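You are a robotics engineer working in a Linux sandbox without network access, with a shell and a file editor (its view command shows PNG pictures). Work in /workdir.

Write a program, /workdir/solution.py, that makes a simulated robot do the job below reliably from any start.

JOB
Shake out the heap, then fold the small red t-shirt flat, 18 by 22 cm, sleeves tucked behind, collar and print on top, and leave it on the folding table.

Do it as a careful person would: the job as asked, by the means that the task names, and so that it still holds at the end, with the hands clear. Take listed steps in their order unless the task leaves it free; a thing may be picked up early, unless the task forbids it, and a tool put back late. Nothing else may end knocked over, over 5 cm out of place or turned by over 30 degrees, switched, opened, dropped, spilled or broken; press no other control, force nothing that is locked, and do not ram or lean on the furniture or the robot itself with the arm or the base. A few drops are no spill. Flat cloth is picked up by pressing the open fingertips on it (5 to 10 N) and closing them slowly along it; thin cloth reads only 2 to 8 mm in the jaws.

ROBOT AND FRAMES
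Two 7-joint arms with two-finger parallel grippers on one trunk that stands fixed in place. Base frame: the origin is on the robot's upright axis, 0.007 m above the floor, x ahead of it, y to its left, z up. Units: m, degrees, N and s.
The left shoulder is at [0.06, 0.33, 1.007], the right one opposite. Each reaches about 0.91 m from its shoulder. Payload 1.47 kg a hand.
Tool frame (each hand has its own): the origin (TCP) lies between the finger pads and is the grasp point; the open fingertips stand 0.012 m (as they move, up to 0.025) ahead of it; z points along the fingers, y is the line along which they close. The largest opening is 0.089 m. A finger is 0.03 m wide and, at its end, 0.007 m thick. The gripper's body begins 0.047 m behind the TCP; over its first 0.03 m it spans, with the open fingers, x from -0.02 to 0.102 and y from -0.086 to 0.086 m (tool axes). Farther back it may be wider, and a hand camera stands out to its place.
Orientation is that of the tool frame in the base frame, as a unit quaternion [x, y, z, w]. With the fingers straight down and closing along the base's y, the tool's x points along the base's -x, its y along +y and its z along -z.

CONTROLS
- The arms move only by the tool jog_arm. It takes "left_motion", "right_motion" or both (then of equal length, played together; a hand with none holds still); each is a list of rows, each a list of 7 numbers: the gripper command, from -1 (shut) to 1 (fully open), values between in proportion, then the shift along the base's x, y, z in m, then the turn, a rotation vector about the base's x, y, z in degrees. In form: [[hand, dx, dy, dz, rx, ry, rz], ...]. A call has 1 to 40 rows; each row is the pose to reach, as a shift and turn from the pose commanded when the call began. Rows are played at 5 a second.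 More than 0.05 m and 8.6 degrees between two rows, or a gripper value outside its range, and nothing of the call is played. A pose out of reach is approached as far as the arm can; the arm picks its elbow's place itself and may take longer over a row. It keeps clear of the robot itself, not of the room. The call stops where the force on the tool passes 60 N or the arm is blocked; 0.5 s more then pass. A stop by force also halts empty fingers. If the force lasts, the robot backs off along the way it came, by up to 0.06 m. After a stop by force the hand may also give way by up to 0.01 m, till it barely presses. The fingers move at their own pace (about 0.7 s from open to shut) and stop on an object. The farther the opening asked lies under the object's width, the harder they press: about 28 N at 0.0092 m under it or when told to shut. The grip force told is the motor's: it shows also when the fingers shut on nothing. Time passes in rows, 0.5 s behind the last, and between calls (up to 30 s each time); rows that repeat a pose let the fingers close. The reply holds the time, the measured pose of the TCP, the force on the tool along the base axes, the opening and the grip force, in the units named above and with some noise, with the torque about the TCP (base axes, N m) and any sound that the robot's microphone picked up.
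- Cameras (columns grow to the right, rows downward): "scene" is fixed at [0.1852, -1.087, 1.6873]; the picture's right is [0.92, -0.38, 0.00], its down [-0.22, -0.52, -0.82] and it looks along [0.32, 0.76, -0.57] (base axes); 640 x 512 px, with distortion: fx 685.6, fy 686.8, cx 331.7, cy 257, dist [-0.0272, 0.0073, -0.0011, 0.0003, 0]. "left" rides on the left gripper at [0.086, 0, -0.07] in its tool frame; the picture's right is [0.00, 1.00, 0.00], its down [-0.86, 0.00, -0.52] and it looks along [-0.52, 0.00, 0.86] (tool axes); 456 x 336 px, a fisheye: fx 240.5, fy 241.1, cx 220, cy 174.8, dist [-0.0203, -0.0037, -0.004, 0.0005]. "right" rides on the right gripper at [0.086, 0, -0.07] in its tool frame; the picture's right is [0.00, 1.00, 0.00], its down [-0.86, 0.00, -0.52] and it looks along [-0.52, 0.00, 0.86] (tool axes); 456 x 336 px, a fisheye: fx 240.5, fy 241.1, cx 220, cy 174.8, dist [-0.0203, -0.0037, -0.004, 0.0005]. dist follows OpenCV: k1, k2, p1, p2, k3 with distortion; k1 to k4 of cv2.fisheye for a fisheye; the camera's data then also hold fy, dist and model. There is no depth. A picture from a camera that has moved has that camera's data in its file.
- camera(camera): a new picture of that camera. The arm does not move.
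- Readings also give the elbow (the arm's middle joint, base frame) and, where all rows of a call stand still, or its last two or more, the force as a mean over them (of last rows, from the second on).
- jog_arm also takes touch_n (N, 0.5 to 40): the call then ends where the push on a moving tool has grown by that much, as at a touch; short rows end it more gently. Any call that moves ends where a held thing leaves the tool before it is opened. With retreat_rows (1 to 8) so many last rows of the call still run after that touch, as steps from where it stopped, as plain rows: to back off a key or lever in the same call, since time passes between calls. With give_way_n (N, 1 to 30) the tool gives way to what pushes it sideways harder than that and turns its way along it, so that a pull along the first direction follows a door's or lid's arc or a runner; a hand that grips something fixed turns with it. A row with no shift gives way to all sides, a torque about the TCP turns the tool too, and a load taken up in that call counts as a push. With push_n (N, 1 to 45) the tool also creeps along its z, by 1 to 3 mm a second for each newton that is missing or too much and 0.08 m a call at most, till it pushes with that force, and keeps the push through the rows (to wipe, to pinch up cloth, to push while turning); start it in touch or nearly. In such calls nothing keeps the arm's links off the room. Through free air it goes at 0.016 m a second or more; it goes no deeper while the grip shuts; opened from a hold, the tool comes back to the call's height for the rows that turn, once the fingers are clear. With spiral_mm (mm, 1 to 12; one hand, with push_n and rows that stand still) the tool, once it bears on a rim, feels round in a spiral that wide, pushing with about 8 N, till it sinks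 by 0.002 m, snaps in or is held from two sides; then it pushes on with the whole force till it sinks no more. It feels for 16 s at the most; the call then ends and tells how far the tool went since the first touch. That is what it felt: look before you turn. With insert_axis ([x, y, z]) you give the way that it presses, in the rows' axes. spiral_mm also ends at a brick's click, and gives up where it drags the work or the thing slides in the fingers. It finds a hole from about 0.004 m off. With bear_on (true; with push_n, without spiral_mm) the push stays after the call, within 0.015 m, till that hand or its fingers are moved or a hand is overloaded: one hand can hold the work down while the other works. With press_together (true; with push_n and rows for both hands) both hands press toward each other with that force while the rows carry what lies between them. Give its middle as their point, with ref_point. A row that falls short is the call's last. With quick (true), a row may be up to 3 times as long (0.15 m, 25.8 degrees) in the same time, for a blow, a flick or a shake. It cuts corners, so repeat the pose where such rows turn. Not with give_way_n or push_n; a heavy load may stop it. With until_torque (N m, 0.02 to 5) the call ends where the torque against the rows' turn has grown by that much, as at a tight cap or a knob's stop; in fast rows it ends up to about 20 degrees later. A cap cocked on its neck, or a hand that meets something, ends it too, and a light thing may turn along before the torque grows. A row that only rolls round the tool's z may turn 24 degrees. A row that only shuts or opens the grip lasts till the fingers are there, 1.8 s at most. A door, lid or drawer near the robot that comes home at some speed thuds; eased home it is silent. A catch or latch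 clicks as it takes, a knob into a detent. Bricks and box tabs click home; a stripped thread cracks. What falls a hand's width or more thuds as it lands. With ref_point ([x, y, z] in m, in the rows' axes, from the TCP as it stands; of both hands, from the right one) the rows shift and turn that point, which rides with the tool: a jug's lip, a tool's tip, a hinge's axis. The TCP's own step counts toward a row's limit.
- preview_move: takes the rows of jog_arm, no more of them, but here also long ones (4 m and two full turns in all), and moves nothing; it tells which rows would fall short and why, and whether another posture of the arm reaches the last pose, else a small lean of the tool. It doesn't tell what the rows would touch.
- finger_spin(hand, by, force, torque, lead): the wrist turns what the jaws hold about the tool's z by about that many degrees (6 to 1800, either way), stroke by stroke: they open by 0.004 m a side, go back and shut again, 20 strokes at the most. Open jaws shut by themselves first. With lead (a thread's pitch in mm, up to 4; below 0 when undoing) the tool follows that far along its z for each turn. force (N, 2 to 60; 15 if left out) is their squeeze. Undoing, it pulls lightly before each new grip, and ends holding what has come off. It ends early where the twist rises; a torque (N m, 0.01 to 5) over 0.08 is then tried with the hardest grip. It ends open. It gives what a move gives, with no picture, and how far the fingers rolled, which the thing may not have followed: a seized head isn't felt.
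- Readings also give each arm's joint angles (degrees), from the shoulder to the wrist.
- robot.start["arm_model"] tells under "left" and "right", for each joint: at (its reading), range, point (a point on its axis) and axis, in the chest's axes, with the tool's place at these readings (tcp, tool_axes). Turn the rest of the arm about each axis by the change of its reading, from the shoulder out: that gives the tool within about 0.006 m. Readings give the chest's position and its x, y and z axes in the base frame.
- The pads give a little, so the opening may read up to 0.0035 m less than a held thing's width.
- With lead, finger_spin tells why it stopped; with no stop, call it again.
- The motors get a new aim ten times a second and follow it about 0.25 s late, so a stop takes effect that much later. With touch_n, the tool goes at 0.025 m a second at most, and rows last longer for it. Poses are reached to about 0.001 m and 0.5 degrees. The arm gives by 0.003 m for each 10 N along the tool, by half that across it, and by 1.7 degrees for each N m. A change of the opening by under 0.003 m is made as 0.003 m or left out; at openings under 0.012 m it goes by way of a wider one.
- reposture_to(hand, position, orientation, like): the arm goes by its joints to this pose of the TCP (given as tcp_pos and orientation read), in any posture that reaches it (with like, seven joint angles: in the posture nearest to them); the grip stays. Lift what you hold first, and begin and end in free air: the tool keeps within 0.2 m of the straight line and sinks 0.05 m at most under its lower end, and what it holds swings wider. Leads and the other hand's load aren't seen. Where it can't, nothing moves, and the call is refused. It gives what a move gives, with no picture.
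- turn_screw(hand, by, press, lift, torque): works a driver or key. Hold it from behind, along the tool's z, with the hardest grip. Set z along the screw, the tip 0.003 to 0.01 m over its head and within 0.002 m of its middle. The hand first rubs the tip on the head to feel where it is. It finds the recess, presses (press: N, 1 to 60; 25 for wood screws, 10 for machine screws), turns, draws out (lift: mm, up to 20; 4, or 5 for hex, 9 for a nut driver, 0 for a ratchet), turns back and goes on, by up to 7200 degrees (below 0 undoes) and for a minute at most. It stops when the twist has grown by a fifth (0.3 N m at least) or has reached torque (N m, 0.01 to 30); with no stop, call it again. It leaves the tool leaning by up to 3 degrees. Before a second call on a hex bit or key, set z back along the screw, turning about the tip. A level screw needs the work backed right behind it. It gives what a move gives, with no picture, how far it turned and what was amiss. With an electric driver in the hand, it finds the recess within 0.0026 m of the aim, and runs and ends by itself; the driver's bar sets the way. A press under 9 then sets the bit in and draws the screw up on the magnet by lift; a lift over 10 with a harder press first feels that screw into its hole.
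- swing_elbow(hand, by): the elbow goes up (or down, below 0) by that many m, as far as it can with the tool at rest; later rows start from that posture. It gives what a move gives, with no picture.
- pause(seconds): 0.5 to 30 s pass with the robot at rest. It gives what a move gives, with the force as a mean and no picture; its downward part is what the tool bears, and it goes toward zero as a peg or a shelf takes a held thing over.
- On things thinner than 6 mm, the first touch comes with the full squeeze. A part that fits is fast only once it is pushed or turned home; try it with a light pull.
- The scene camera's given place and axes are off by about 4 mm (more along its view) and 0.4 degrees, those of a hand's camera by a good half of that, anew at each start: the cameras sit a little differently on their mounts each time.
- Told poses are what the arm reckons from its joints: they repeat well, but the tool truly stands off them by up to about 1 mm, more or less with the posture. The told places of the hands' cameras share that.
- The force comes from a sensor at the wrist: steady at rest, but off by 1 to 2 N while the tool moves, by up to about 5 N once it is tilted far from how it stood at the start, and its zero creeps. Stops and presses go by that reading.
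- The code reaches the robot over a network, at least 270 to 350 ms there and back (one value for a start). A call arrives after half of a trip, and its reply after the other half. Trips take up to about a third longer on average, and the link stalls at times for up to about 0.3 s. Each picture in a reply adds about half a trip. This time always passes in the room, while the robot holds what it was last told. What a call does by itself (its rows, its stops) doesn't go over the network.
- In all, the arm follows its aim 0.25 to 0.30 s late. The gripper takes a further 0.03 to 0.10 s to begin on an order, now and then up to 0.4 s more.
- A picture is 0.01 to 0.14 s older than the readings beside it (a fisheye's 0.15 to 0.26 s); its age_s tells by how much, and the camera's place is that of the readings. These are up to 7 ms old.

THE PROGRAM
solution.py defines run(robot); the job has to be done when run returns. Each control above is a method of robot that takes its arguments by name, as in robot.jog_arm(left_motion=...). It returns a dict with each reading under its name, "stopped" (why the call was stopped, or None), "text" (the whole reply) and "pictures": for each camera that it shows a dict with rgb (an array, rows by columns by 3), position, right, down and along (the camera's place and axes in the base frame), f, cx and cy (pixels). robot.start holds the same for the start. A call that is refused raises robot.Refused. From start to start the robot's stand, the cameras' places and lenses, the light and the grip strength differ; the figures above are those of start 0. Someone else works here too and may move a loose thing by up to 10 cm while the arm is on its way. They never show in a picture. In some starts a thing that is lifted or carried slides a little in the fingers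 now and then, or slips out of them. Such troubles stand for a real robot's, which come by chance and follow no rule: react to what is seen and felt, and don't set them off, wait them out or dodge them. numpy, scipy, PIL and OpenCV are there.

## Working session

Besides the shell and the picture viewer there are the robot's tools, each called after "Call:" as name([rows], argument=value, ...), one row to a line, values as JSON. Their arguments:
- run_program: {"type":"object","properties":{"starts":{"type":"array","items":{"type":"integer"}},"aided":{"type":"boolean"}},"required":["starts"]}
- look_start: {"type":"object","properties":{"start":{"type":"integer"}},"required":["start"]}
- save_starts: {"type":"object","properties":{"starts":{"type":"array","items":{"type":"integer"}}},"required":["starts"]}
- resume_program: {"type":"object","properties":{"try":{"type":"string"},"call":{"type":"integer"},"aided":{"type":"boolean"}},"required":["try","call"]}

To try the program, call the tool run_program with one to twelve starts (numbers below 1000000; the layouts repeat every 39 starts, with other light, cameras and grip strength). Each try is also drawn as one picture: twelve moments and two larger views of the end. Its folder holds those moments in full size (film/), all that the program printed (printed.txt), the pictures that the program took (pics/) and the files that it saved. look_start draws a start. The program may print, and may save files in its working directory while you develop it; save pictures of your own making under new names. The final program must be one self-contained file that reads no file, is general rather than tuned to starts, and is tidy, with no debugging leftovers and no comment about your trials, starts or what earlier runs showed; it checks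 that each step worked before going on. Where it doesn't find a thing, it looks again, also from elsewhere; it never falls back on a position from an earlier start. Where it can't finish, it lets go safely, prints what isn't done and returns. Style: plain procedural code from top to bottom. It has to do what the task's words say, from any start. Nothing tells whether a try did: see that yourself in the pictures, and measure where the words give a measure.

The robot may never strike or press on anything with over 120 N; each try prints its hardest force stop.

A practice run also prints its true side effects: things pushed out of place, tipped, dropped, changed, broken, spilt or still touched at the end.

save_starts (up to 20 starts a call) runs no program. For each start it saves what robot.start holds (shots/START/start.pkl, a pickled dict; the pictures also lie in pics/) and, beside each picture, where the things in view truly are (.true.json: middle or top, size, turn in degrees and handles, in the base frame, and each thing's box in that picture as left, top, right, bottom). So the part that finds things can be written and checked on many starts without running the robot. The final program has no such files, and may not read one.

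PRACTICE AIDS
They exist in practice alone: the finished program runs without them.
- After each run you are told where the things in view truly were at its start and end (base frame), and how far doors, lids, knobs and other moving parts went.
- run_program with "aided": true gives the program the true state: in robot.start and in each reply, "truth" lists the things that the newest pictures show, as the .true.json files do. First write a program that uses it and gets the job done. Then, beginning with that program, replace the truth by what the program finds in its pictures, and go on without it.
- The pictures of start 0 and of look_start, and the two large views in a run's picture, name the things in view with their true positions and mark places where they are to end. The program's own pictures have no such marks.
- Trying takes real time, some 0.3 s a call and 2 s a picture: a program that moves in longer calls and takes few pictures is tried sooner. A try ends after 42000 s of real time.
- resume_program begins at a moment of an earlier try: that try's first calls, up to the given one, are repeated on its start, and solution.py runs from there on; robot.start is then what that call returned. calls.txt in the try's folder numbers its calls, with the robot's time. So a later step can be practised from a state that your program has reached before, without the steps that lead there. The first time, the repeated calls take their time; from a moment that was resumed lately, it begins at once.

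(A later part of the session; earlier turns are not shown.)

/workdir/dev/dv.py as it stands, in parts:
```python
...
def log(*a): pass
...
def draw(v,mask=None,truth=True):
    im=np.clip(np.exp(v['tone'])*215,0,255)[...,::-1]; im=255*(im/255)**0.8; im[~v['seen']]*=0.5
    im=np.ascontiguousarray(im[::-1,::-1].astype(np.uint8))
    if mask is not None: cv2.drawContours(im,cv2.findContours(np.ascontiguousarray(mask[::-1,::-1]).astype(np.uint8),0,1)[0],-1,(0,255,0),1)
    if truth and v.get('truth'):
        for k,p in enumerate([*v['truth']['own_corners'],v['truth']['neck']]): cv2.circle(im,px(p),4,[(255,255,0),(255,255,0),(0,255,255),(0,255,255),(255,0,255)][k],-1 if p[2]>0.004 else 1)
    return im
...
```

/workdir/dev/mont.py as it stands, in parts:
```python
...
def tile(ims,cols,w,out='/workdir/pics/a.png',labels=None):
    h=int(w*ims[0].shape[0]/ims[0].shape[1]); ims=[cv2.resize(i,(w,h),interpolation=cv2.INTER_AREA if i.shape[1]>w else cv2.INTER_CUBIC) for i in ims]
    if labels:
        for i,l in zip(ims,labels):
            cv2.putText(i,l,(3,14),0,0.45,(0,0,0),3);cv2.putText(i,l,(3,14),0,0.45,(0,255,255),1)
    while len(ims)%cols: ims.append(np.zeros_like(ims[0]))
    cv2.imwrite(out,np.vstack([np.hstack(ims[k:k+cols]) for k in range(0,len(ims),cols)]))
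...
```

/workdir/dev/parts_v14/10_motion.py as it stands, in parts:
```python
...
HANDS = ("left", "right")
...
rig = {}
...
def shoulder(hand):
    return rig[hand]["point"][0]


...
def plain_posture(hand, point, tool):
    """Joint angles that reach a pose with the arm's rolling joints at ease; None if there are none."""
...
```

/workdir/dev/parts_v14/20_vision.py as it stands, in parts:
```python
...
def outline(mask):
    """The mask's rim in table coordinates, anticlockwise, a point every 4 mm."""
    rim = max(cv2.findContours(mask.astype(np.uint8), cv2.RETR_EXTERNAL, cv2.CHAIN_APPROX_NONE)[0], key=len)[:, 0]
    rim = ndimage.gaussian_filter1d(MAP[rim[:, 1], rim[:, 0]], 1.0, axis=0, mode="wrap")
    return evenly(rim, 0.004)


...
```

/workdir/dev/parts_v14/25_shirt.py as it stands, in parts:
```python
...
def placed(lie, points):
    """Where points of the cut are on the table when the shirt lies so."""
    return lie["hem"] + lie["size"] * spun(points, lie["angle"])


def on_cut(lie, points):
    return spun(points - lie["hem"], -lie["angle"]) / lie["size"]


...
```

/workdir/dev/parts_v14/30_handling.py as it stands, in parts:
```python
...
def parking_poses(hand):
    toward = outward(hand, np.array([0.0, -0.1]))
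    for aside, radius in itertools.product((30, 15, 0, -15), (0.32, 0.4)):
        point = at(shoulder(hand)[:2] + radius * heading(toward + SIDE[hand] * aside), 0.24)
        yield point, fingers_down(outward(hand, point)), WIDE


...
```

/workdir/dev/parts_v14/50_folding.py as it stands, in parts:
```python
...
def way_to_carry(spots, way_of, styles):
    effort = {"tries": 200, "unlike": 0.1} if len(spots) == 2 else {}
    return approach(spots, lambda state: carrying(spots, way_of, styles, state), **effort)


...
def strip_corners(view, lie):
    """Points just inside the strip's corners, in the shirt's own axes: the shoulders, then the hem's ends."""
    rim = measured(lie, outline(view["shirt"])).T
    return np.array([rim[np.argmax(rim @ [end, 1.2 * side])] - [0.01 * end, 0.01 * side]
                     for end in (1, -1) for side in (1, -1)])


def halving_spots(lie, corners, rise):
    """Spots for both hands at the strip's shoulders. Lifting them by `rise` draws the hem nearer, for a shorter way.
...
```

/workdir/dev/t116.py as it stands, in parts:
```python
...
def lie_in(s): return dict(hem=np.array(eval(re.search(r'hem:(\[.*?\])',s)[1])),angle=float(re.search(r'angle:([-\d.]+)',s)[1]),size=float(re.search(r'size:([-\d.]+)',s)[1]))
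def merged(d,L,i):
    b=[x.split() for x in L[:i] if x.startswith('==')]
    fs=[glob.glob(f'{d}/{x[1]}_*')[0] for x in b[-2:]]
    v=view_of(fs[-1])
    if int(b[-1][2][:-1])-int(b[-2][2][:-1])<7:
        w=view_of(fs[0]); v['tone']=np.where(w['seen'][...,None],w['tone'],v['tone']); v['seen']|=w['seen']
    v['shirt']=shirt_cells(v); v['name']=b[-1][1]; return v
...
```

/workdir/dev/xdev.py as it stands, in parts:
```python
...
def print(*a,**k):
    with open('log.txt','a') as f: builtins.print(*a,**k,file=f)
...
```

View /workdir/pics/a.png

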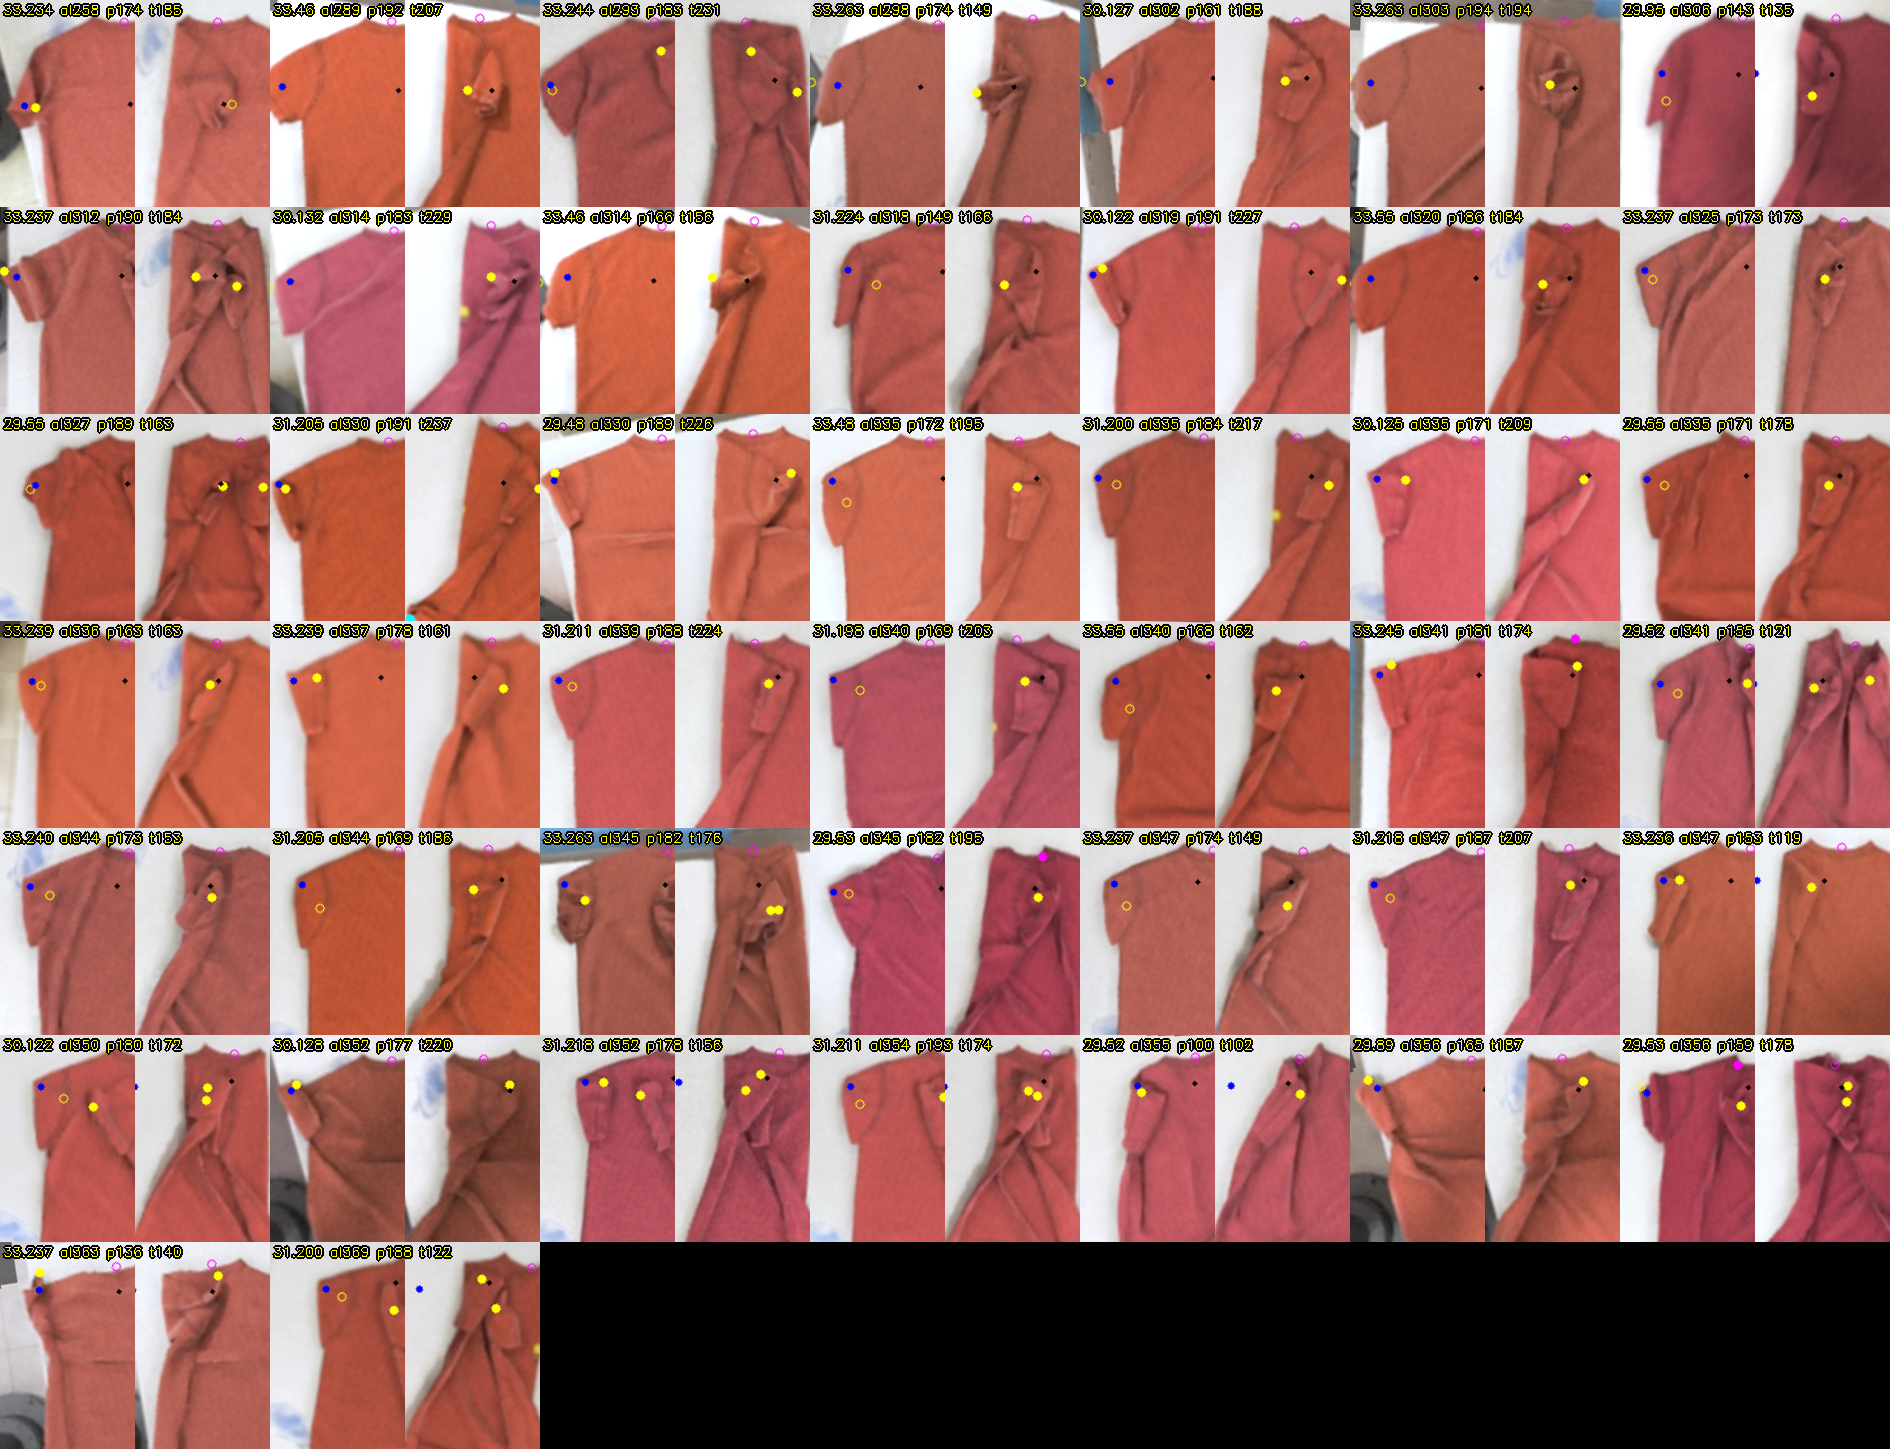

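```bash
cd /workdir/dev; cat t114.py; cat parts/10_motion.py
```

```text
"""C half fold feasibility"""
from t113 import *
import dv
def full(spots,leans,margin=0.006):
    begin={**posture(),'spare':1}; out=[]
    for lean in leans:
        ok={}
        for h,sp in spots.items():
            ok[h]=[]
            for cost,arm,_ in pinch_postures(h,sp):
                g=dv.arms_gap; dv.arms_gap=lambda a,b:1
                rows=plan({h:fold_way(sp,arm['point'],arm['tool'],lean)},{**begin,h:arm},step=0.1,swing=30,margin=margin); dv.arms_gap=g
                if rows and len(rows)==8: ok[h].append((cost,arm,[arm_balls(h,r[h]['joints']) for r in rows]))
        P=[(a[0]+b[0],a,b) for a in ok['left'] for b in ok['right'] if all(arms_gap(x,y)>0.011 for x,y in zip(a[2],b[2]))]
        best=min(P,key=lambda p:p[0]) if P else None
        d=lambda o:f"{yaw_of(o[1]['tool']):.0f}/{np.degrees(np.arccos(-o[1]['tool'][2,2])):.0f}"
        out.append(f"{lean}: {len(ok['left'])}x{len(ok['right'])}>{len(P)}"+(f" c{best[0]:.0f} {d(best[1])} {d(best[2])}" if P else ''))
    return ' | '.join(out)
C=np.array([[0.39,0.075],[0.39,-0.075],[0.01,0.07],[0.01,-0.07]])
if __name__=='__main__':
  for n in sys.argv[1:]:
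    setup(f'../runs/031_start{n}'); print(n,shoulder('left').round(2),shoulder('right').round(2),[(g['hem'].round(2).tolist(),g['angle']) for g in strip_goals({'angle':-90})][:6])
    for x,y,a in[(-0.085,0.33,-90),(-0.085,0.38,-90),(-0.085,0.43,-90),(-0.07,0.38,-92),(-0.1,0.38,-85),(-0.1,0.38,-80)]:
        lie=dict(hem=np.array([x,y]),angle=a,size=1); sp=halving_spots(lie,C,0.01); t=time.time()
        print('  ',x,y,a,[bool(way_to_carry(sp,fold_way,l)) for l in((45,25),(8,None,-8),(-25,))],f'{time.time()-t:.0f}s',full(sp,(45,25,8,-25)))
import itertools
import time

import cv2
import numpy as np
from scipy import ndimage
from scipy.spatial import cKDTree
from scipy.spatial.transform import Rotation

HANDS = ("left", "right")
OTHER = {"left": "right", "right": "left"}
SIDE = {"left": 1.0, "right": -1.0}
UP = np.array([0.0, 0.0, 1.0])

# All work is planned in the table's frame: z up from its top, x toward the wall, y to the left.
FRONT, BACK, RIGHT, LEFT = -0.197, 0.40, -0.348, 0.64
FURNITURE = np.array([
    [[FRONT, -1.5, -1.0], [1.0, 1.0, 0.0]],        # table and washer
    [[0.07, 0.205, 0.0], [1.0, 1.0, 0.35]],        # towel warmer
    [[0.055, 0.19, 0.28], [1.0, 1.0, 0.365]],      # its upper edge, which the forearms pass
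    [[0.025, 0.23, 0.13], [0.08, 0.26, 0.27]],     # its handle
    [[0.19, -1.5, 0.51], [1.0, 0.06, 1.0]],        # shelf with its load
    [[0.27, -1.5, 0.42], [1.0, 0.0, 0.52]],        # shelf brackets
    [[0.33, 0.06, 0.0], [1.0, 0.25, 0.25]],        # plug and cord
    [[0.40, -1.5, -1.0], [1.0, 1.0, 2.0]],         # back wall
    [[-2.0, 0.645, -1.0], [1.0, 1.0, 2.0]],        # side wall
    [[-0.72, 0.595, 0.05], [-0.15, 0.7, 0.44]],    # towel rail
])
WRIST_REACH = 0.632
HAND_CAMERA = np.array([0.086, 0.0, -0.07])
SHUT, WIDE = -1.0, 1.0
BRISK = {"step": 0.09, "swing": 20.0}
FASTEST = {"step": 0.149, "swing": 25.5}

rig = {}


# ---------------------------------------------------------------- geometry

def unit(v):
    v = np.asarray(v, float)
    return v / (np.linalg.norm(v, axis=-1, keepdims=True) + 1e-12)


def heading(degrees):
    return np.array([np.cos(np.radians(degrees)), np.sin(np.radians(degrees))])


def bearing(v):
    return np.degrees(np.arctan2(v[1], v[0]))


def wrap(degrees):
    return (degrees + 180) % 360 - 180


def across(v):
    return np.array([-v[1], v[0]])


def at(xy, z):
    return np.array([xy[0], xy[1], z])


def turn(vector):
    """Rotation matrix of a rotation vector in radians."""
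    return cv2.Rodrigues(np.asarray(vector, float))[0]


def turn_between(start, end):
    return cv2.Rodrigues(end @ start.T)[0].ravel()


def fingers_down(yaw, tilt=0.0):
    """Tool axes with the camera on the side `yaw` and the fingertips swung that way by `tilt`."""
    return turn(np.radians(yaw) * UP) @ turn([0, -np.radians(tilt), 0]) @ np.diag([1.0, -1.0, -1.0])


def to_table(point):
    return (np.asarray(point, float) - rig["origin"]) @ rig["axes"]


def set_frame(yaw, origin):
    """Fix the table's frame and express the arm model in it."""
    rig["yaw"], rig["axes"], rig["origin"] = yaw, turn(np.radians(yaw) * UP), np.asarray(origin, float)
    start = rig["start"]
    chest, chest_axes = np.array(start["chest position"]), np.array(start["chest axes"])
    spin = chest_axes @ rig["axes"]
    for hand in HANDS:
        model = start["arm_model"][hand]
        rig[hand] = {
            "at": np.array(model["at"]),
            "range": np.array(model["range"]),
            "point": to_table(chest + np.array(model["point"]) @ chest_axes),
            "axis": unit(np.array(model["axis"]) @ spin),
            "tcp": to_table(chest + np.array(model["tcp"]) @ chest_axes),
            "tool": Rotation.from_matrix((np.array(model["tool_axes"]) @ spin).T).as_matrix(),
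        }
    rig["room"] = FURNITURE.copy()
    rig["room"][-1, 0, 1] = max(FURNITURE[-1, 0, 1], shoulder("left")[1] + 0.149)  # the upright arm clears the rail


# ---------------------------------------------------------------- arm model

def shoulder(hand):
    return rig[hand]["point"][0]


def arm_pose(hand, joints):
    """TCP, tool axes, joint points and joint axes at these joint angles."""
    arm = rig[hand]
    spin, shift = np.eye(3), np.zeros(3)
    points, axes = np.empty((7, 3)), np.empty((7, 3))
    for i, angle in enumerate(np.radians(joints - arm["at"])):
        points[i], axes[i] = spin @ arm["point"][i] + shift, spin @ arm["axis"][i]
        spin = spin @ turn(arm["axis"][i] * angle)
        shift = points[i] - spin @ arm["point"][i]
    return spin @ arm["tcp"] + shift, spin @ arm["tool"], points, axes


def whirl(joints):
    """Grows as the shoulder nears the posture in which it would spin round."""
    return abs(joints[2]) - 1.2 * abs(joints[1])


def follow(hand, joints, point, tool, spare=0):
    """Joint angles after a short step to a pose, or None where the arm can't take it."""
    low, high = rig[hand]["range"].T + np.array([[1], [-1]]) * (2 + 12 * spare)
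    low[2], high[2], high[3], low[5] = (-70, 70, 165, 0) if spare else (-85, 85, 172, -10)
    low, high, before = np.minimum(low, joints - 0.5), np.maximum(high, joints + 0.5), joints
    joints = joints * np.resize([0.993, 1], 7)  # the controller lets the rolling joints relax
    for _ in range(14):
        tcp, now, points, axes = arm_pose(hand, joints)
        error = np.concatenate([point - tcp, 0.3 * turn_between(now, tool)])
        if error @ error < 0.001 ** 2:
            calm = whirl(joints) < max(55 - 10 * spare, whirl(before)) and np.abs(joints - before)[:4].max() < 45
            return joints if calm and np.all((joints > low) & (joints < high)) else None
        jacobian = np.vstack([np.cross(axes, tcp - points).T, 0.3 * axes.T])
        step = np.degrees(jacobian.T @ np.linalg.solve(jacobian @ jacobian.T + 1e-4 * np.eye(6), error))
        joints = joints + step * min(1, 7 / np.abs(step).max())
    return None


def gripper_balls(tcp, tool, grip):
    """Spheres (x, y, z, radius) that enclose a gripper's body, its camera and its fingers."""
    spread = 0.018 * (grip + 1)
    body = np.array([[0, 0, -0.25, 0.05], [0, 0, -0.18, 0.05], [0, 0, -0.115, 0.055], [0, 0.05, -0.07, 0.032],
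                     [0, -0.05, -0.07, 0.032], [0.095, 0, -0.08, 0.025], [0, spread, 0, 0.025], [0, -spread, 0, 0.025]])
    centres = tcp + body[:, :3] @ tool.T
    centres[-2:, 2] = centres[-2:, 2].clip(0.06)  # the fingers may touch the table, but nothing else
    return np.column_stack([centres, body[:, 3]])


def arm_balls(hand, joints, grip=SHUT):
    """Spheres that enclose an arm with its gripper."""
    tcp, tool, points, axes = arm_pose(hand, joints)
    side, root, elbow, wrist = SIDE[hand], points[0], points[3], points[4]
    upper, fore = points[2] - root, side * axes[4]
    centres = [root - 0.11 * UP, root, root - 0.07 * side * axes[1], root + 0.4 * upper - 0.04 * side * axes[1],
               root + 0.7 * upper, elbow, elbow + 0.08 * side * axes[3], wrist + 0.27 * fore + 0.04 * side * axes[3],
               wrist + 0.18 * fore, wrist + 0.09 * fore, wrist, wrist - 0.06 * side * axes[5]]
    radii = [0.06, 0.06, 0.055, 0.07, 0.055, 0.055, 0.05, 0.065, 0.045, 0.055, 0.045, 0.045]
    return np.vstack([np.column_stack([centres, radii]), gripper_balls(tcp, tool, grip)])


def room_gap(balls):
    centres = balls[:, None, :3]
    outside = np.maximum(np.maximum(rig["room"][:, 0] - centres, centres - rig["room"][:, 1]), 0)
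    return (np.linalg.norm(outside, axis=2) - balls[:, 3:]).min()


def arms_gap(one, two):
    return (np.linalg.norm(one[:, None, :3] - two[:, :3], axis=2) - one[:, 3:] - two[:, 3]).min()


def wrist_span(hand, point, tool):
    """How far from its shoulder the wrist has to be for this pose."""
    back = shoulder(hand) - point + 0.247 * tool[:, 2]
    along = back @ tool[:, 2]
    return np.hypot(along, np.sqrt(max(back @ back - along ** 2, 0)) - 0.076)


def leaned(hand, point, tool):
    """The tool axes, swung away from the shoulder just as far as it takes to reach the point."""
    axis = unit(np.cross(point - shoulder(hand), UP))
    for angle in np.radians(np.arange(0, 86, 1.5)):
        swung = turn(axis * angle) @ tool
        if wrist_span(hand, point, swung) <= WRIST_REACH:
            break
    return swung


def outward(hand, point):
    return bearing(point[:2] - shoulder(hand)[:2])


def relaxed(hand, point, yaw=None):
    """Tool axes for carrying cloth: fingers down, swung out when far from the shoulder and in when near."""
    tool = fingers_down(outward(hand, point) if yaw is None else yaw)
    lean = np.interp(wrist_span(hand, point, tool), [0.15, 0.3, 0.42, 0.9], [-30, 0, 0, 70])
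    return turn(np.radians(lean) * unit(np.cross(point - shoulder(hand), UP))) @ tool


# ---------------------------------------------------------------- motion

def grip_for(opening):
    return opening / 0.0445 - 1


def note(reply):
    rig["now"] = {**rig["now"], **reply}
    return reply


def tcp_of(hand):
    return to_table(rig["now"][hand + "_tcp_pos"])


def tool_of(hand):
    return rig["axes"].T @ Rotation.from_quat(rig["now"][hand + "_orientation"]).as_matrix()


def force_of(hand):
    return np.array(rig["now"][hand + "_wrist_force"]) @ rig["axes"]


def posture():
    """Both arms as they stand: the state from which a motion is planned."""
    return {hand: {"point": tcp_of(hand), "tool": tool_of(hand), "grip": rig["grip"][hand],
                   "joints": np.array(rig["now"][hand + "_joint angles"])} for hand in HANDS}


def plan(ways, begin=None, step=0.045, swing=8.0, margin=0.012):
    """Rows along waypoints (point, tool, grip[, least rows]) per hand; None if out of reach or too tight.

    From a state marked "spare", which the arms will only roughly have, wider margins are kept.
    After a failure, rig["at fault"] names the hands that it was due to."""
    state = dict(begin or posture())
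    spare = state.get("spare", 0)
    balls = {hand: arm_balls(hand, state[hand]["joints"], state[hand]["grip"]) for hand in HANDS}
    room = {hand: min(margin + 0.006 * spare, room_gap(balls[hand]) - 0.002) for hand in ways}
    between = min(margin + 0.005 * spare, arms_gap(balls["left"], balls["right"]) - 0.002)
    rows = []
    for goals in zip(*ways.values()):
        before, legs, count = dict(state), {}, 1
        for hand, (point, tool, grip, *least) in zip(ways, goals):
            shift = np.zeros(3) if point is None else point - before[hand]["point"]
            tool = before[hand]["tool"] if tool is None else tool
            if point is not None:
                tool = leaned(hand, point, tool)
            spin = turn_between(before[hand]["tool"], tool)
            legs[hand] = shift, spin, 0.0 if grip is None else grip - before[hand]["grip"]
            count = max(count, np.linalg.norm(shift) / step, np.degrees(np.linalg.norm(spin)) / swing, *least)
        count = int(np.ceil(count))
        for share in np.arange(1, count + 1) / count:
            for hand, (shift, spin, squeeze) in legs.items():
                point, tool = before[hand]["point"] + share * shift, turn(share * spin) @ before[hand]["tool"]
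                joints, rig["at fault"] = follow(hand, state[hand]["joints"], point, tool, spare), [hand]
                if joints is None:
                    rig["why"] = hand, "reach", point
                    return None
                grip = before[hand]["grip"] + share * squeeze
                balls[hand] = arm_balls(hand, joints, grip)
                if room_gap(balls[hand]) < room[hand]:
                    rig["why"] = hand, "room", point
                    return None
                state[hand] = {"point": point, "tool": tool, "joints": joints, "grip": grip}
            if arms_gap(balls["left"], balls["right"]) < between:
                rig["why"] = "arms", point
                rig["at fault"] = HANDS
                return None
            rows.append({**state, "moving": tuple(ways)})
    return rows


def play(rows, **options):
    """Send planned rows, forty a call; the last reply tells whether they were stopped."""
    hands = [hand for hand in HANDS if any(hand in row["moving"] for row in rows)]
    origin = posture()
    for done in range(0, len(rows), 40):
        batch = rows[done:done + 40]
        motions = {hand + "_motion": [
            [float(np.clip(row[hand]["grip"], SHUT, WIDE)),
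             *(rig["axes"] @ (row[hand]["point"] - origin[hand]["point"])).tolist(),
             *np.degrees(rig["axes"] @ turn_between(origin[hand]["tool"], row[hand]["tool"])).tolist()]
            for row in batch] for hand in hands}
        reply = note(rig["robot"].jog_arm(**motions, **options))
        origin = batch[-1]
        for hand in hands:
            rig["grip"][hand] = origin[hand]["grip"]
        if reply["stopped"]:
            break
    return reply


def together(*steps):
    """Waypoints per hand from steps that give one waypoint for each hand."""
    return {hand: [step[hand] for step in steps] for hand in steps[0]}


def chain(stages, begin=None, **pace):
    """Rows of several plans played one after the other; None if one of them fails."""
    rows = []
    for ways in stages:
        more = plan(ways, rows[-1] if rows else begin, **pace)
        if more is None:
            return None
        rows += more
    return rows


def route(goals, begin=None, detours=0):
    """Brisk rows that take empty hands to their goals, at once or by turns: straight, over an arch or by a detour."""
    begin = begin or posture()
    for attempt in range(2 + detours):
        ways = {hand: [goal] for hand, goal in goals.items()}
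        for hand in goals if attempt else ():
            middle = at((begin[hand]["point"] + goals[hand][0]) / 2, 0.34)
            if middle[0] > -0.15:
                middle[1] = min(middle[1], 0.0)
            if attempt > 1:
                middle = begin[hand]["point"] + rig["luck"].uniform([-0.25, -0.25, -0.05], [0.1, 0.2, 0.2])
            for either in (OTHER[hand], hand):
                away = middle[:2] - shoulder(either)[:2]
                middle = at(middle[:2] + unit(away) * max(0.0, 0.3 - np.linalg.norm(away)), max(middle[2], 0.14))
            ways[hand].insert(0, (middle, relaxed(hand, middle), None))
        singly = [{hand: way} for hand, way in ways.items()]
        for stages in [[ways], singly, singly[::-1]][:2 * len(ways) - 1]:
            rows = chain(stages, begin, **BRISK)
            if rows:
                return rows
    return None


def first(options):
    return next(filter(None, options), None)


def plain_posture(hand, point, tool):
    """Joint angles that reach a pose with the arm's rolling joints at ease; None if there are none."""
    joints = np.array([0, 0, 0, 90, 0, 90, 0.0])
    joints[0] = wrap(outward(hand, point) - outward(hand, arm_pose(hand, joints)[0])) * rig[hand]["axis"][0, 2]
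    tcp, axes = arm_pose(hand, joints)[:2]
    for share in (0.25, 0.5, 0.75, 1):
        if joints is not None:
            joints = follow(hand, joints, tcp + share * (point - tcp), turn(share * turn_between(axes, tool)) @ axes)
    return joints


def clear_by_joints(hand, goal):
    """Whether the arm keeps off the room and the other arm while its joints turn evenly to these angles."""
    state = posture()
    other = arm_balls(OTHER[hand], state[OTHER[hand]]["joints"])
    gaps = [min(room_gap(balls), arms_gap(balls, other))
            for balls in (arm_balls(hand, joints, WIDE) for joints in np.linspace(state[hand]["joints"], goal, 20))]
    return min(gaps) > min(0.02, gaps[0] - 0.002)


def unwind(hand, point, tool):
    """Go to a pose by the joints, ending in or near the arm's plain posture; tells whether that could be done."""
    plain, joints = plain_posture(hand, point, tool), posture()[hand]["joints"]
    for share in () if plain is None else (0, 0.3, 0.5):
        goal = follow(hand, plain + share * (joints - plain), point, tool)
        if goal is not None and clear_by_joints(hand, goal):
            pose = {"position": (rig["axes"] @ point + rig["origin"]).tolist(),
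                    "orientation": Rotation.from_matrix(rig["axes"] @ tool).as_quat().tolist()}
            try:
                return not note(rig["robot"].reposture_to(hand=hand, like=goal.tolist(), **pose))["stopped"]
            except rig["robot"].Refused:
                break
    return False
```

```bash
cd /workdir/dev; cat t113.py; cat > t120.py <<'E'
"""C half fold: which sways are feasible on the recorded strips"""
from t116 import *
import dv
for n in (254,263,46):
    d=f'../runs/033_start{n}'; L=[x.strip() for x in open(d+'/log.txt').read().split('\n')]
    for i,l in enumerate(L):
        if not l.startswith('strip'): continue
        lie=lie_in(l)
        if lie['hem'][1]<0.25: continue
        v=merged(d,L,i); rig.update(setbacks=0,near='right',far='left',luck=np.random.default_rng(0))
        for h in HANDS:
            p,t,_=next(parking_poses(h)); j=plain_posture(h,p,t); rig['now'][h+'_joint angles']=j; rig['now'][h+'_tcp_pos']=rig['axes']@p+rig['origin']; rig['now'][h+'_orientation']=Rotation.from_matrix(rig['axes']@t).as_quat()
        print(n,v['name'],l[6:],shoulder('left').round(2),shoulder('right').round(2))
        for rise in (0.01,0.19):
          for sway in (0,0.025,0.05,0.07):
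            sp={h:{**s,'sway':sway} for h,s in halving_spots(lie,strip_corners(v,lie),rise).items()}; t=time.time()
            print('   ',rise,sway,[int(bool(way_to_carry(sp,fold_way,k))) for k in((45,25),(8,None,-8),(-25,))],f'{time.time()-t:.0f}s',end=';')
          print()
E
timeout 570 python3 t120.py
```

```text
"""near hand close to its shoulder"""
from dv import *
def setup(d):
    f=sorted(glob.glob(d+'/s*_top_*'))[3]; restore(f)
    rig["near"], rig["far"] = sorted(HANDS, key=lambda hand: np.linalg.norm(shoulder(hand)[:2] - [0, -0.05])); rig.update(setbacks=0,luck=np.random.default_rng(0))
if __name__=='__main__':
  for n in sys.argv[1:]:
    setup(f'../runs/031_start{n}'); h=rig['near']; s=shoulder(h); print(n,s.round(3),rig[h]['range'].round(0).tolist() if n==sys.argv[1] else '')
    for r in(0.17,0.19,0.21,0.23,0.25,0.27):
        o=[]
        for a in(-30,0,30):
            p=s[:2]+r*heading(a); sp={'point':p,'closing':0,'opening':0.035,'travel':np.array([0.18,0]),'apex':0.05,'rise':0.005,'sway':0}
            P=pinch_postures(h,sp); w=way_to_carry({h:sp},fold_way,(25,None,-25))
            o.append(f"{len(pinch_tools(h,sp)):3d} {len(P):3d} {'OK' if w else rig.get('why',[0,0])[1] if P else '-'}".ljust(16)+(str(P[0][1]['joints'].round().astype(int)) if P and not a else ''))
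        print('  ',r,*o)
254 s056 0.181 0.444 {hem:[-0.09, 0.434] size:1.000 angle:-87.759} [-0.8   0.38  0.15] [-0.35 -0.1   0.15]
    0.01 0 [0, 0, 0] 7s;    0.01 0.025 [0, 0, 0] 8s;    0.01 0.05 [1, 1, 1] 3s;    0.01 0.07 [1, 1, 1] 3s;
    0.19 0 [0, 0, 0] 12s;    0.19 0.025 [0, 0, 1] 13s;    0.19 0.05 [1, 0, 1] 12s;    0.19 0.07 [1, 0, 1] 14s;
263 s043 0.168 0.455 {hem:[-0.115, 0.43] size:1.000 angle:-82.513} [-0.82  0.39  0.16] [-0.37 -0.09  0.16]
    0.01 0 [0, 0, 0] 7s;    0.01 0.025 [0, 0, 0] 9s;    0.01 0.05 [0, 1, 1] 6s;    0.01 0.07 [1, 1, 1] 4s;
    0.19 0 [0, 0, 0] 11s;    0.19 0.025 [0, 0, 0] 13s;    0.19 0.05 [1, 1, 0] 9s;    0.19 0.07 [1, 1, 0] 8s;
263 s095 0.193 0.429 {hem:[-0.018, 0.416] size:1.000 angle:256.294} [-0.82  0.39  0.16] [-0.37 -0.09  0.16]
    0.01 0 [0, 0, 0] 6s;    0.01 0.025 [0, 0, 0] 6s;    0.01 0.05 [0, 0, 0] 6s;    0.01 0.07 [0, 0, 0] 7s;
    0.19 0 [0, 0, 0] 8s;    0.19 0.025 [0, 0, 0] 9s;    0.19 0.05 [0, 0, 0] 9s;    0.19 0.07 [0, 0, 0] 11s;
263 s098 0.196 0.439 {hem:[-0.091, 0.432] size:1.000 angle:-83.678} [-0.82  0.39  0.16] [-0.37 -0.09  0.16]
    0.01 0 [0, 0, 0] 4s;    0.01 0.025 [0, 0, 0] 4s;    0.01 0.05 [0, 0, 0] 5s;    0.01 0.07 [0, 1, 1] 6s;
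    0.19 0 [0, 0, 0] 6s;    0.19 0.025 [0, 0, 0] 6s;    0.19 0.05 [0, 0, 0] 6s;    0.19 0.07 [0, 0, 0] 7s;
46 s041 0.183 0.428 {hem:[-0.039, 0.358] size:1.000 angle:258.501} [-0.82  0.39  0.15] [-0.4  -0.12  0.15]
    0.01 0 [0, 0, 0] 9s;    0.01 0.025 [0, 0, 0] 9s;    0.01 0.05 [0, 0, 0] 10s;    0.01 0.07 [0, 0, 0] 10s;
    0.19 0 [0, 1, 1] 8s;    0.19 0.025 [0, 1, 1] 9s;    0.19 0.05 [0, 1, 1] 9s;    0.19 0.07 [0, 1, 1] 10s;
46 s045 0.182 0.428 {hem:[-0.039, 0.357] size:1.000 angle:258.797} [-0.82  0.39  0.15] [-0.4  -0.12  0.15]
    0.01 0 [0, 0, 0] 9s;    0.01 0.025 [0, 0, 0] 10s;    0.01 0.05 [0, 0, 0] 10s;    0.01 0.07 [0, 0, 0] 10s;
    0.19 0 [0, 1, 1] 8s;    0.19 0.025 [0, 1, 1] 8s;    0.19 0.05 [0, 1, 1] 9s;    0.19 0.07 [0, 1, 1] 10s;
46 s111 0.191 0.433 {hem:[-0.005, 0.353] size:1.000 angle:256.625} [-0.82  0.39  0.15] [-0.4  -0.12  0.15]
    0.01 0 [0, 0, 0] 7s;    0.01 0.025 [0, 0, 0] 8s;    0.01 0.05 [0, 0, 0] 9s;    0.01 0.07 [0, 0, 0] 9s;
    0.19 0 [0, 0, 0] 10s;    0.19 0.025 [0, 0, 0] 11s;    0.19 0.05 [0, 0, 0] 12s;    0.19 0.07 [0, 0, 0] 12s;
```

```bash
cd /workdir/dev; cat > t121.py <<'E'
"""collar outline at flat face-down states"""
from t116 import *
rows=[]
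for d in sorted(sum([glob.glob(f'../runs/{p}_start*') for p in sys.argv[1:]],[])):
    n=int(d.split('start')[-1]); L=[x.strip() for x in open(d+'/log.txt').read().split('\n')]
    for i,l in enumerate(L):
        m=re.match(r'lie (\S+) True down (\S+) (\[.*\]) (\S+) area (\S+)',l)
        if not m or float(m[5])<0.122: continue
        lie=dict(angle=float(m[2]),hem=np.array(eval(m[3])),size=float(m[4])); v=merged(d,L,i); rim=outline(v['shirt']); p=on_cut(lie,rim)
        top=lambda a,b:p[(p[:,1]>a)&(p[:,1]<b)&(p[:,0]>0.3),0]
        tips=[top(0.025,0.08).max(),top(-0.08,-0.025).max()]; dip=top(-0.03,0.03).min()
        im=draw(v,None); c=px(placed(lie,[0.38,0])); W=cv2.getRotationMatrix2D(tuple(map(float,c)),-lie['angle'],1.6); W[:,2]+=np.array([95,65])-c
        rows.append((min(tips)-dip,cv2.warpAffine(im,W,(190,100)),f"{d[9:11]}.{n} {1000*(min(tips)-dip):.0f} {1000*min(tips):.0f} z{1000*v['truth']['neck'][2]:.0f}"))
rows.sort(key=lambda r:r[0]); tile([r[1] for r in rows],9,200,labels=[r[2] for r in rows])
E
python3 t121.py 029 030 031 033
```

```text
(no output)
```

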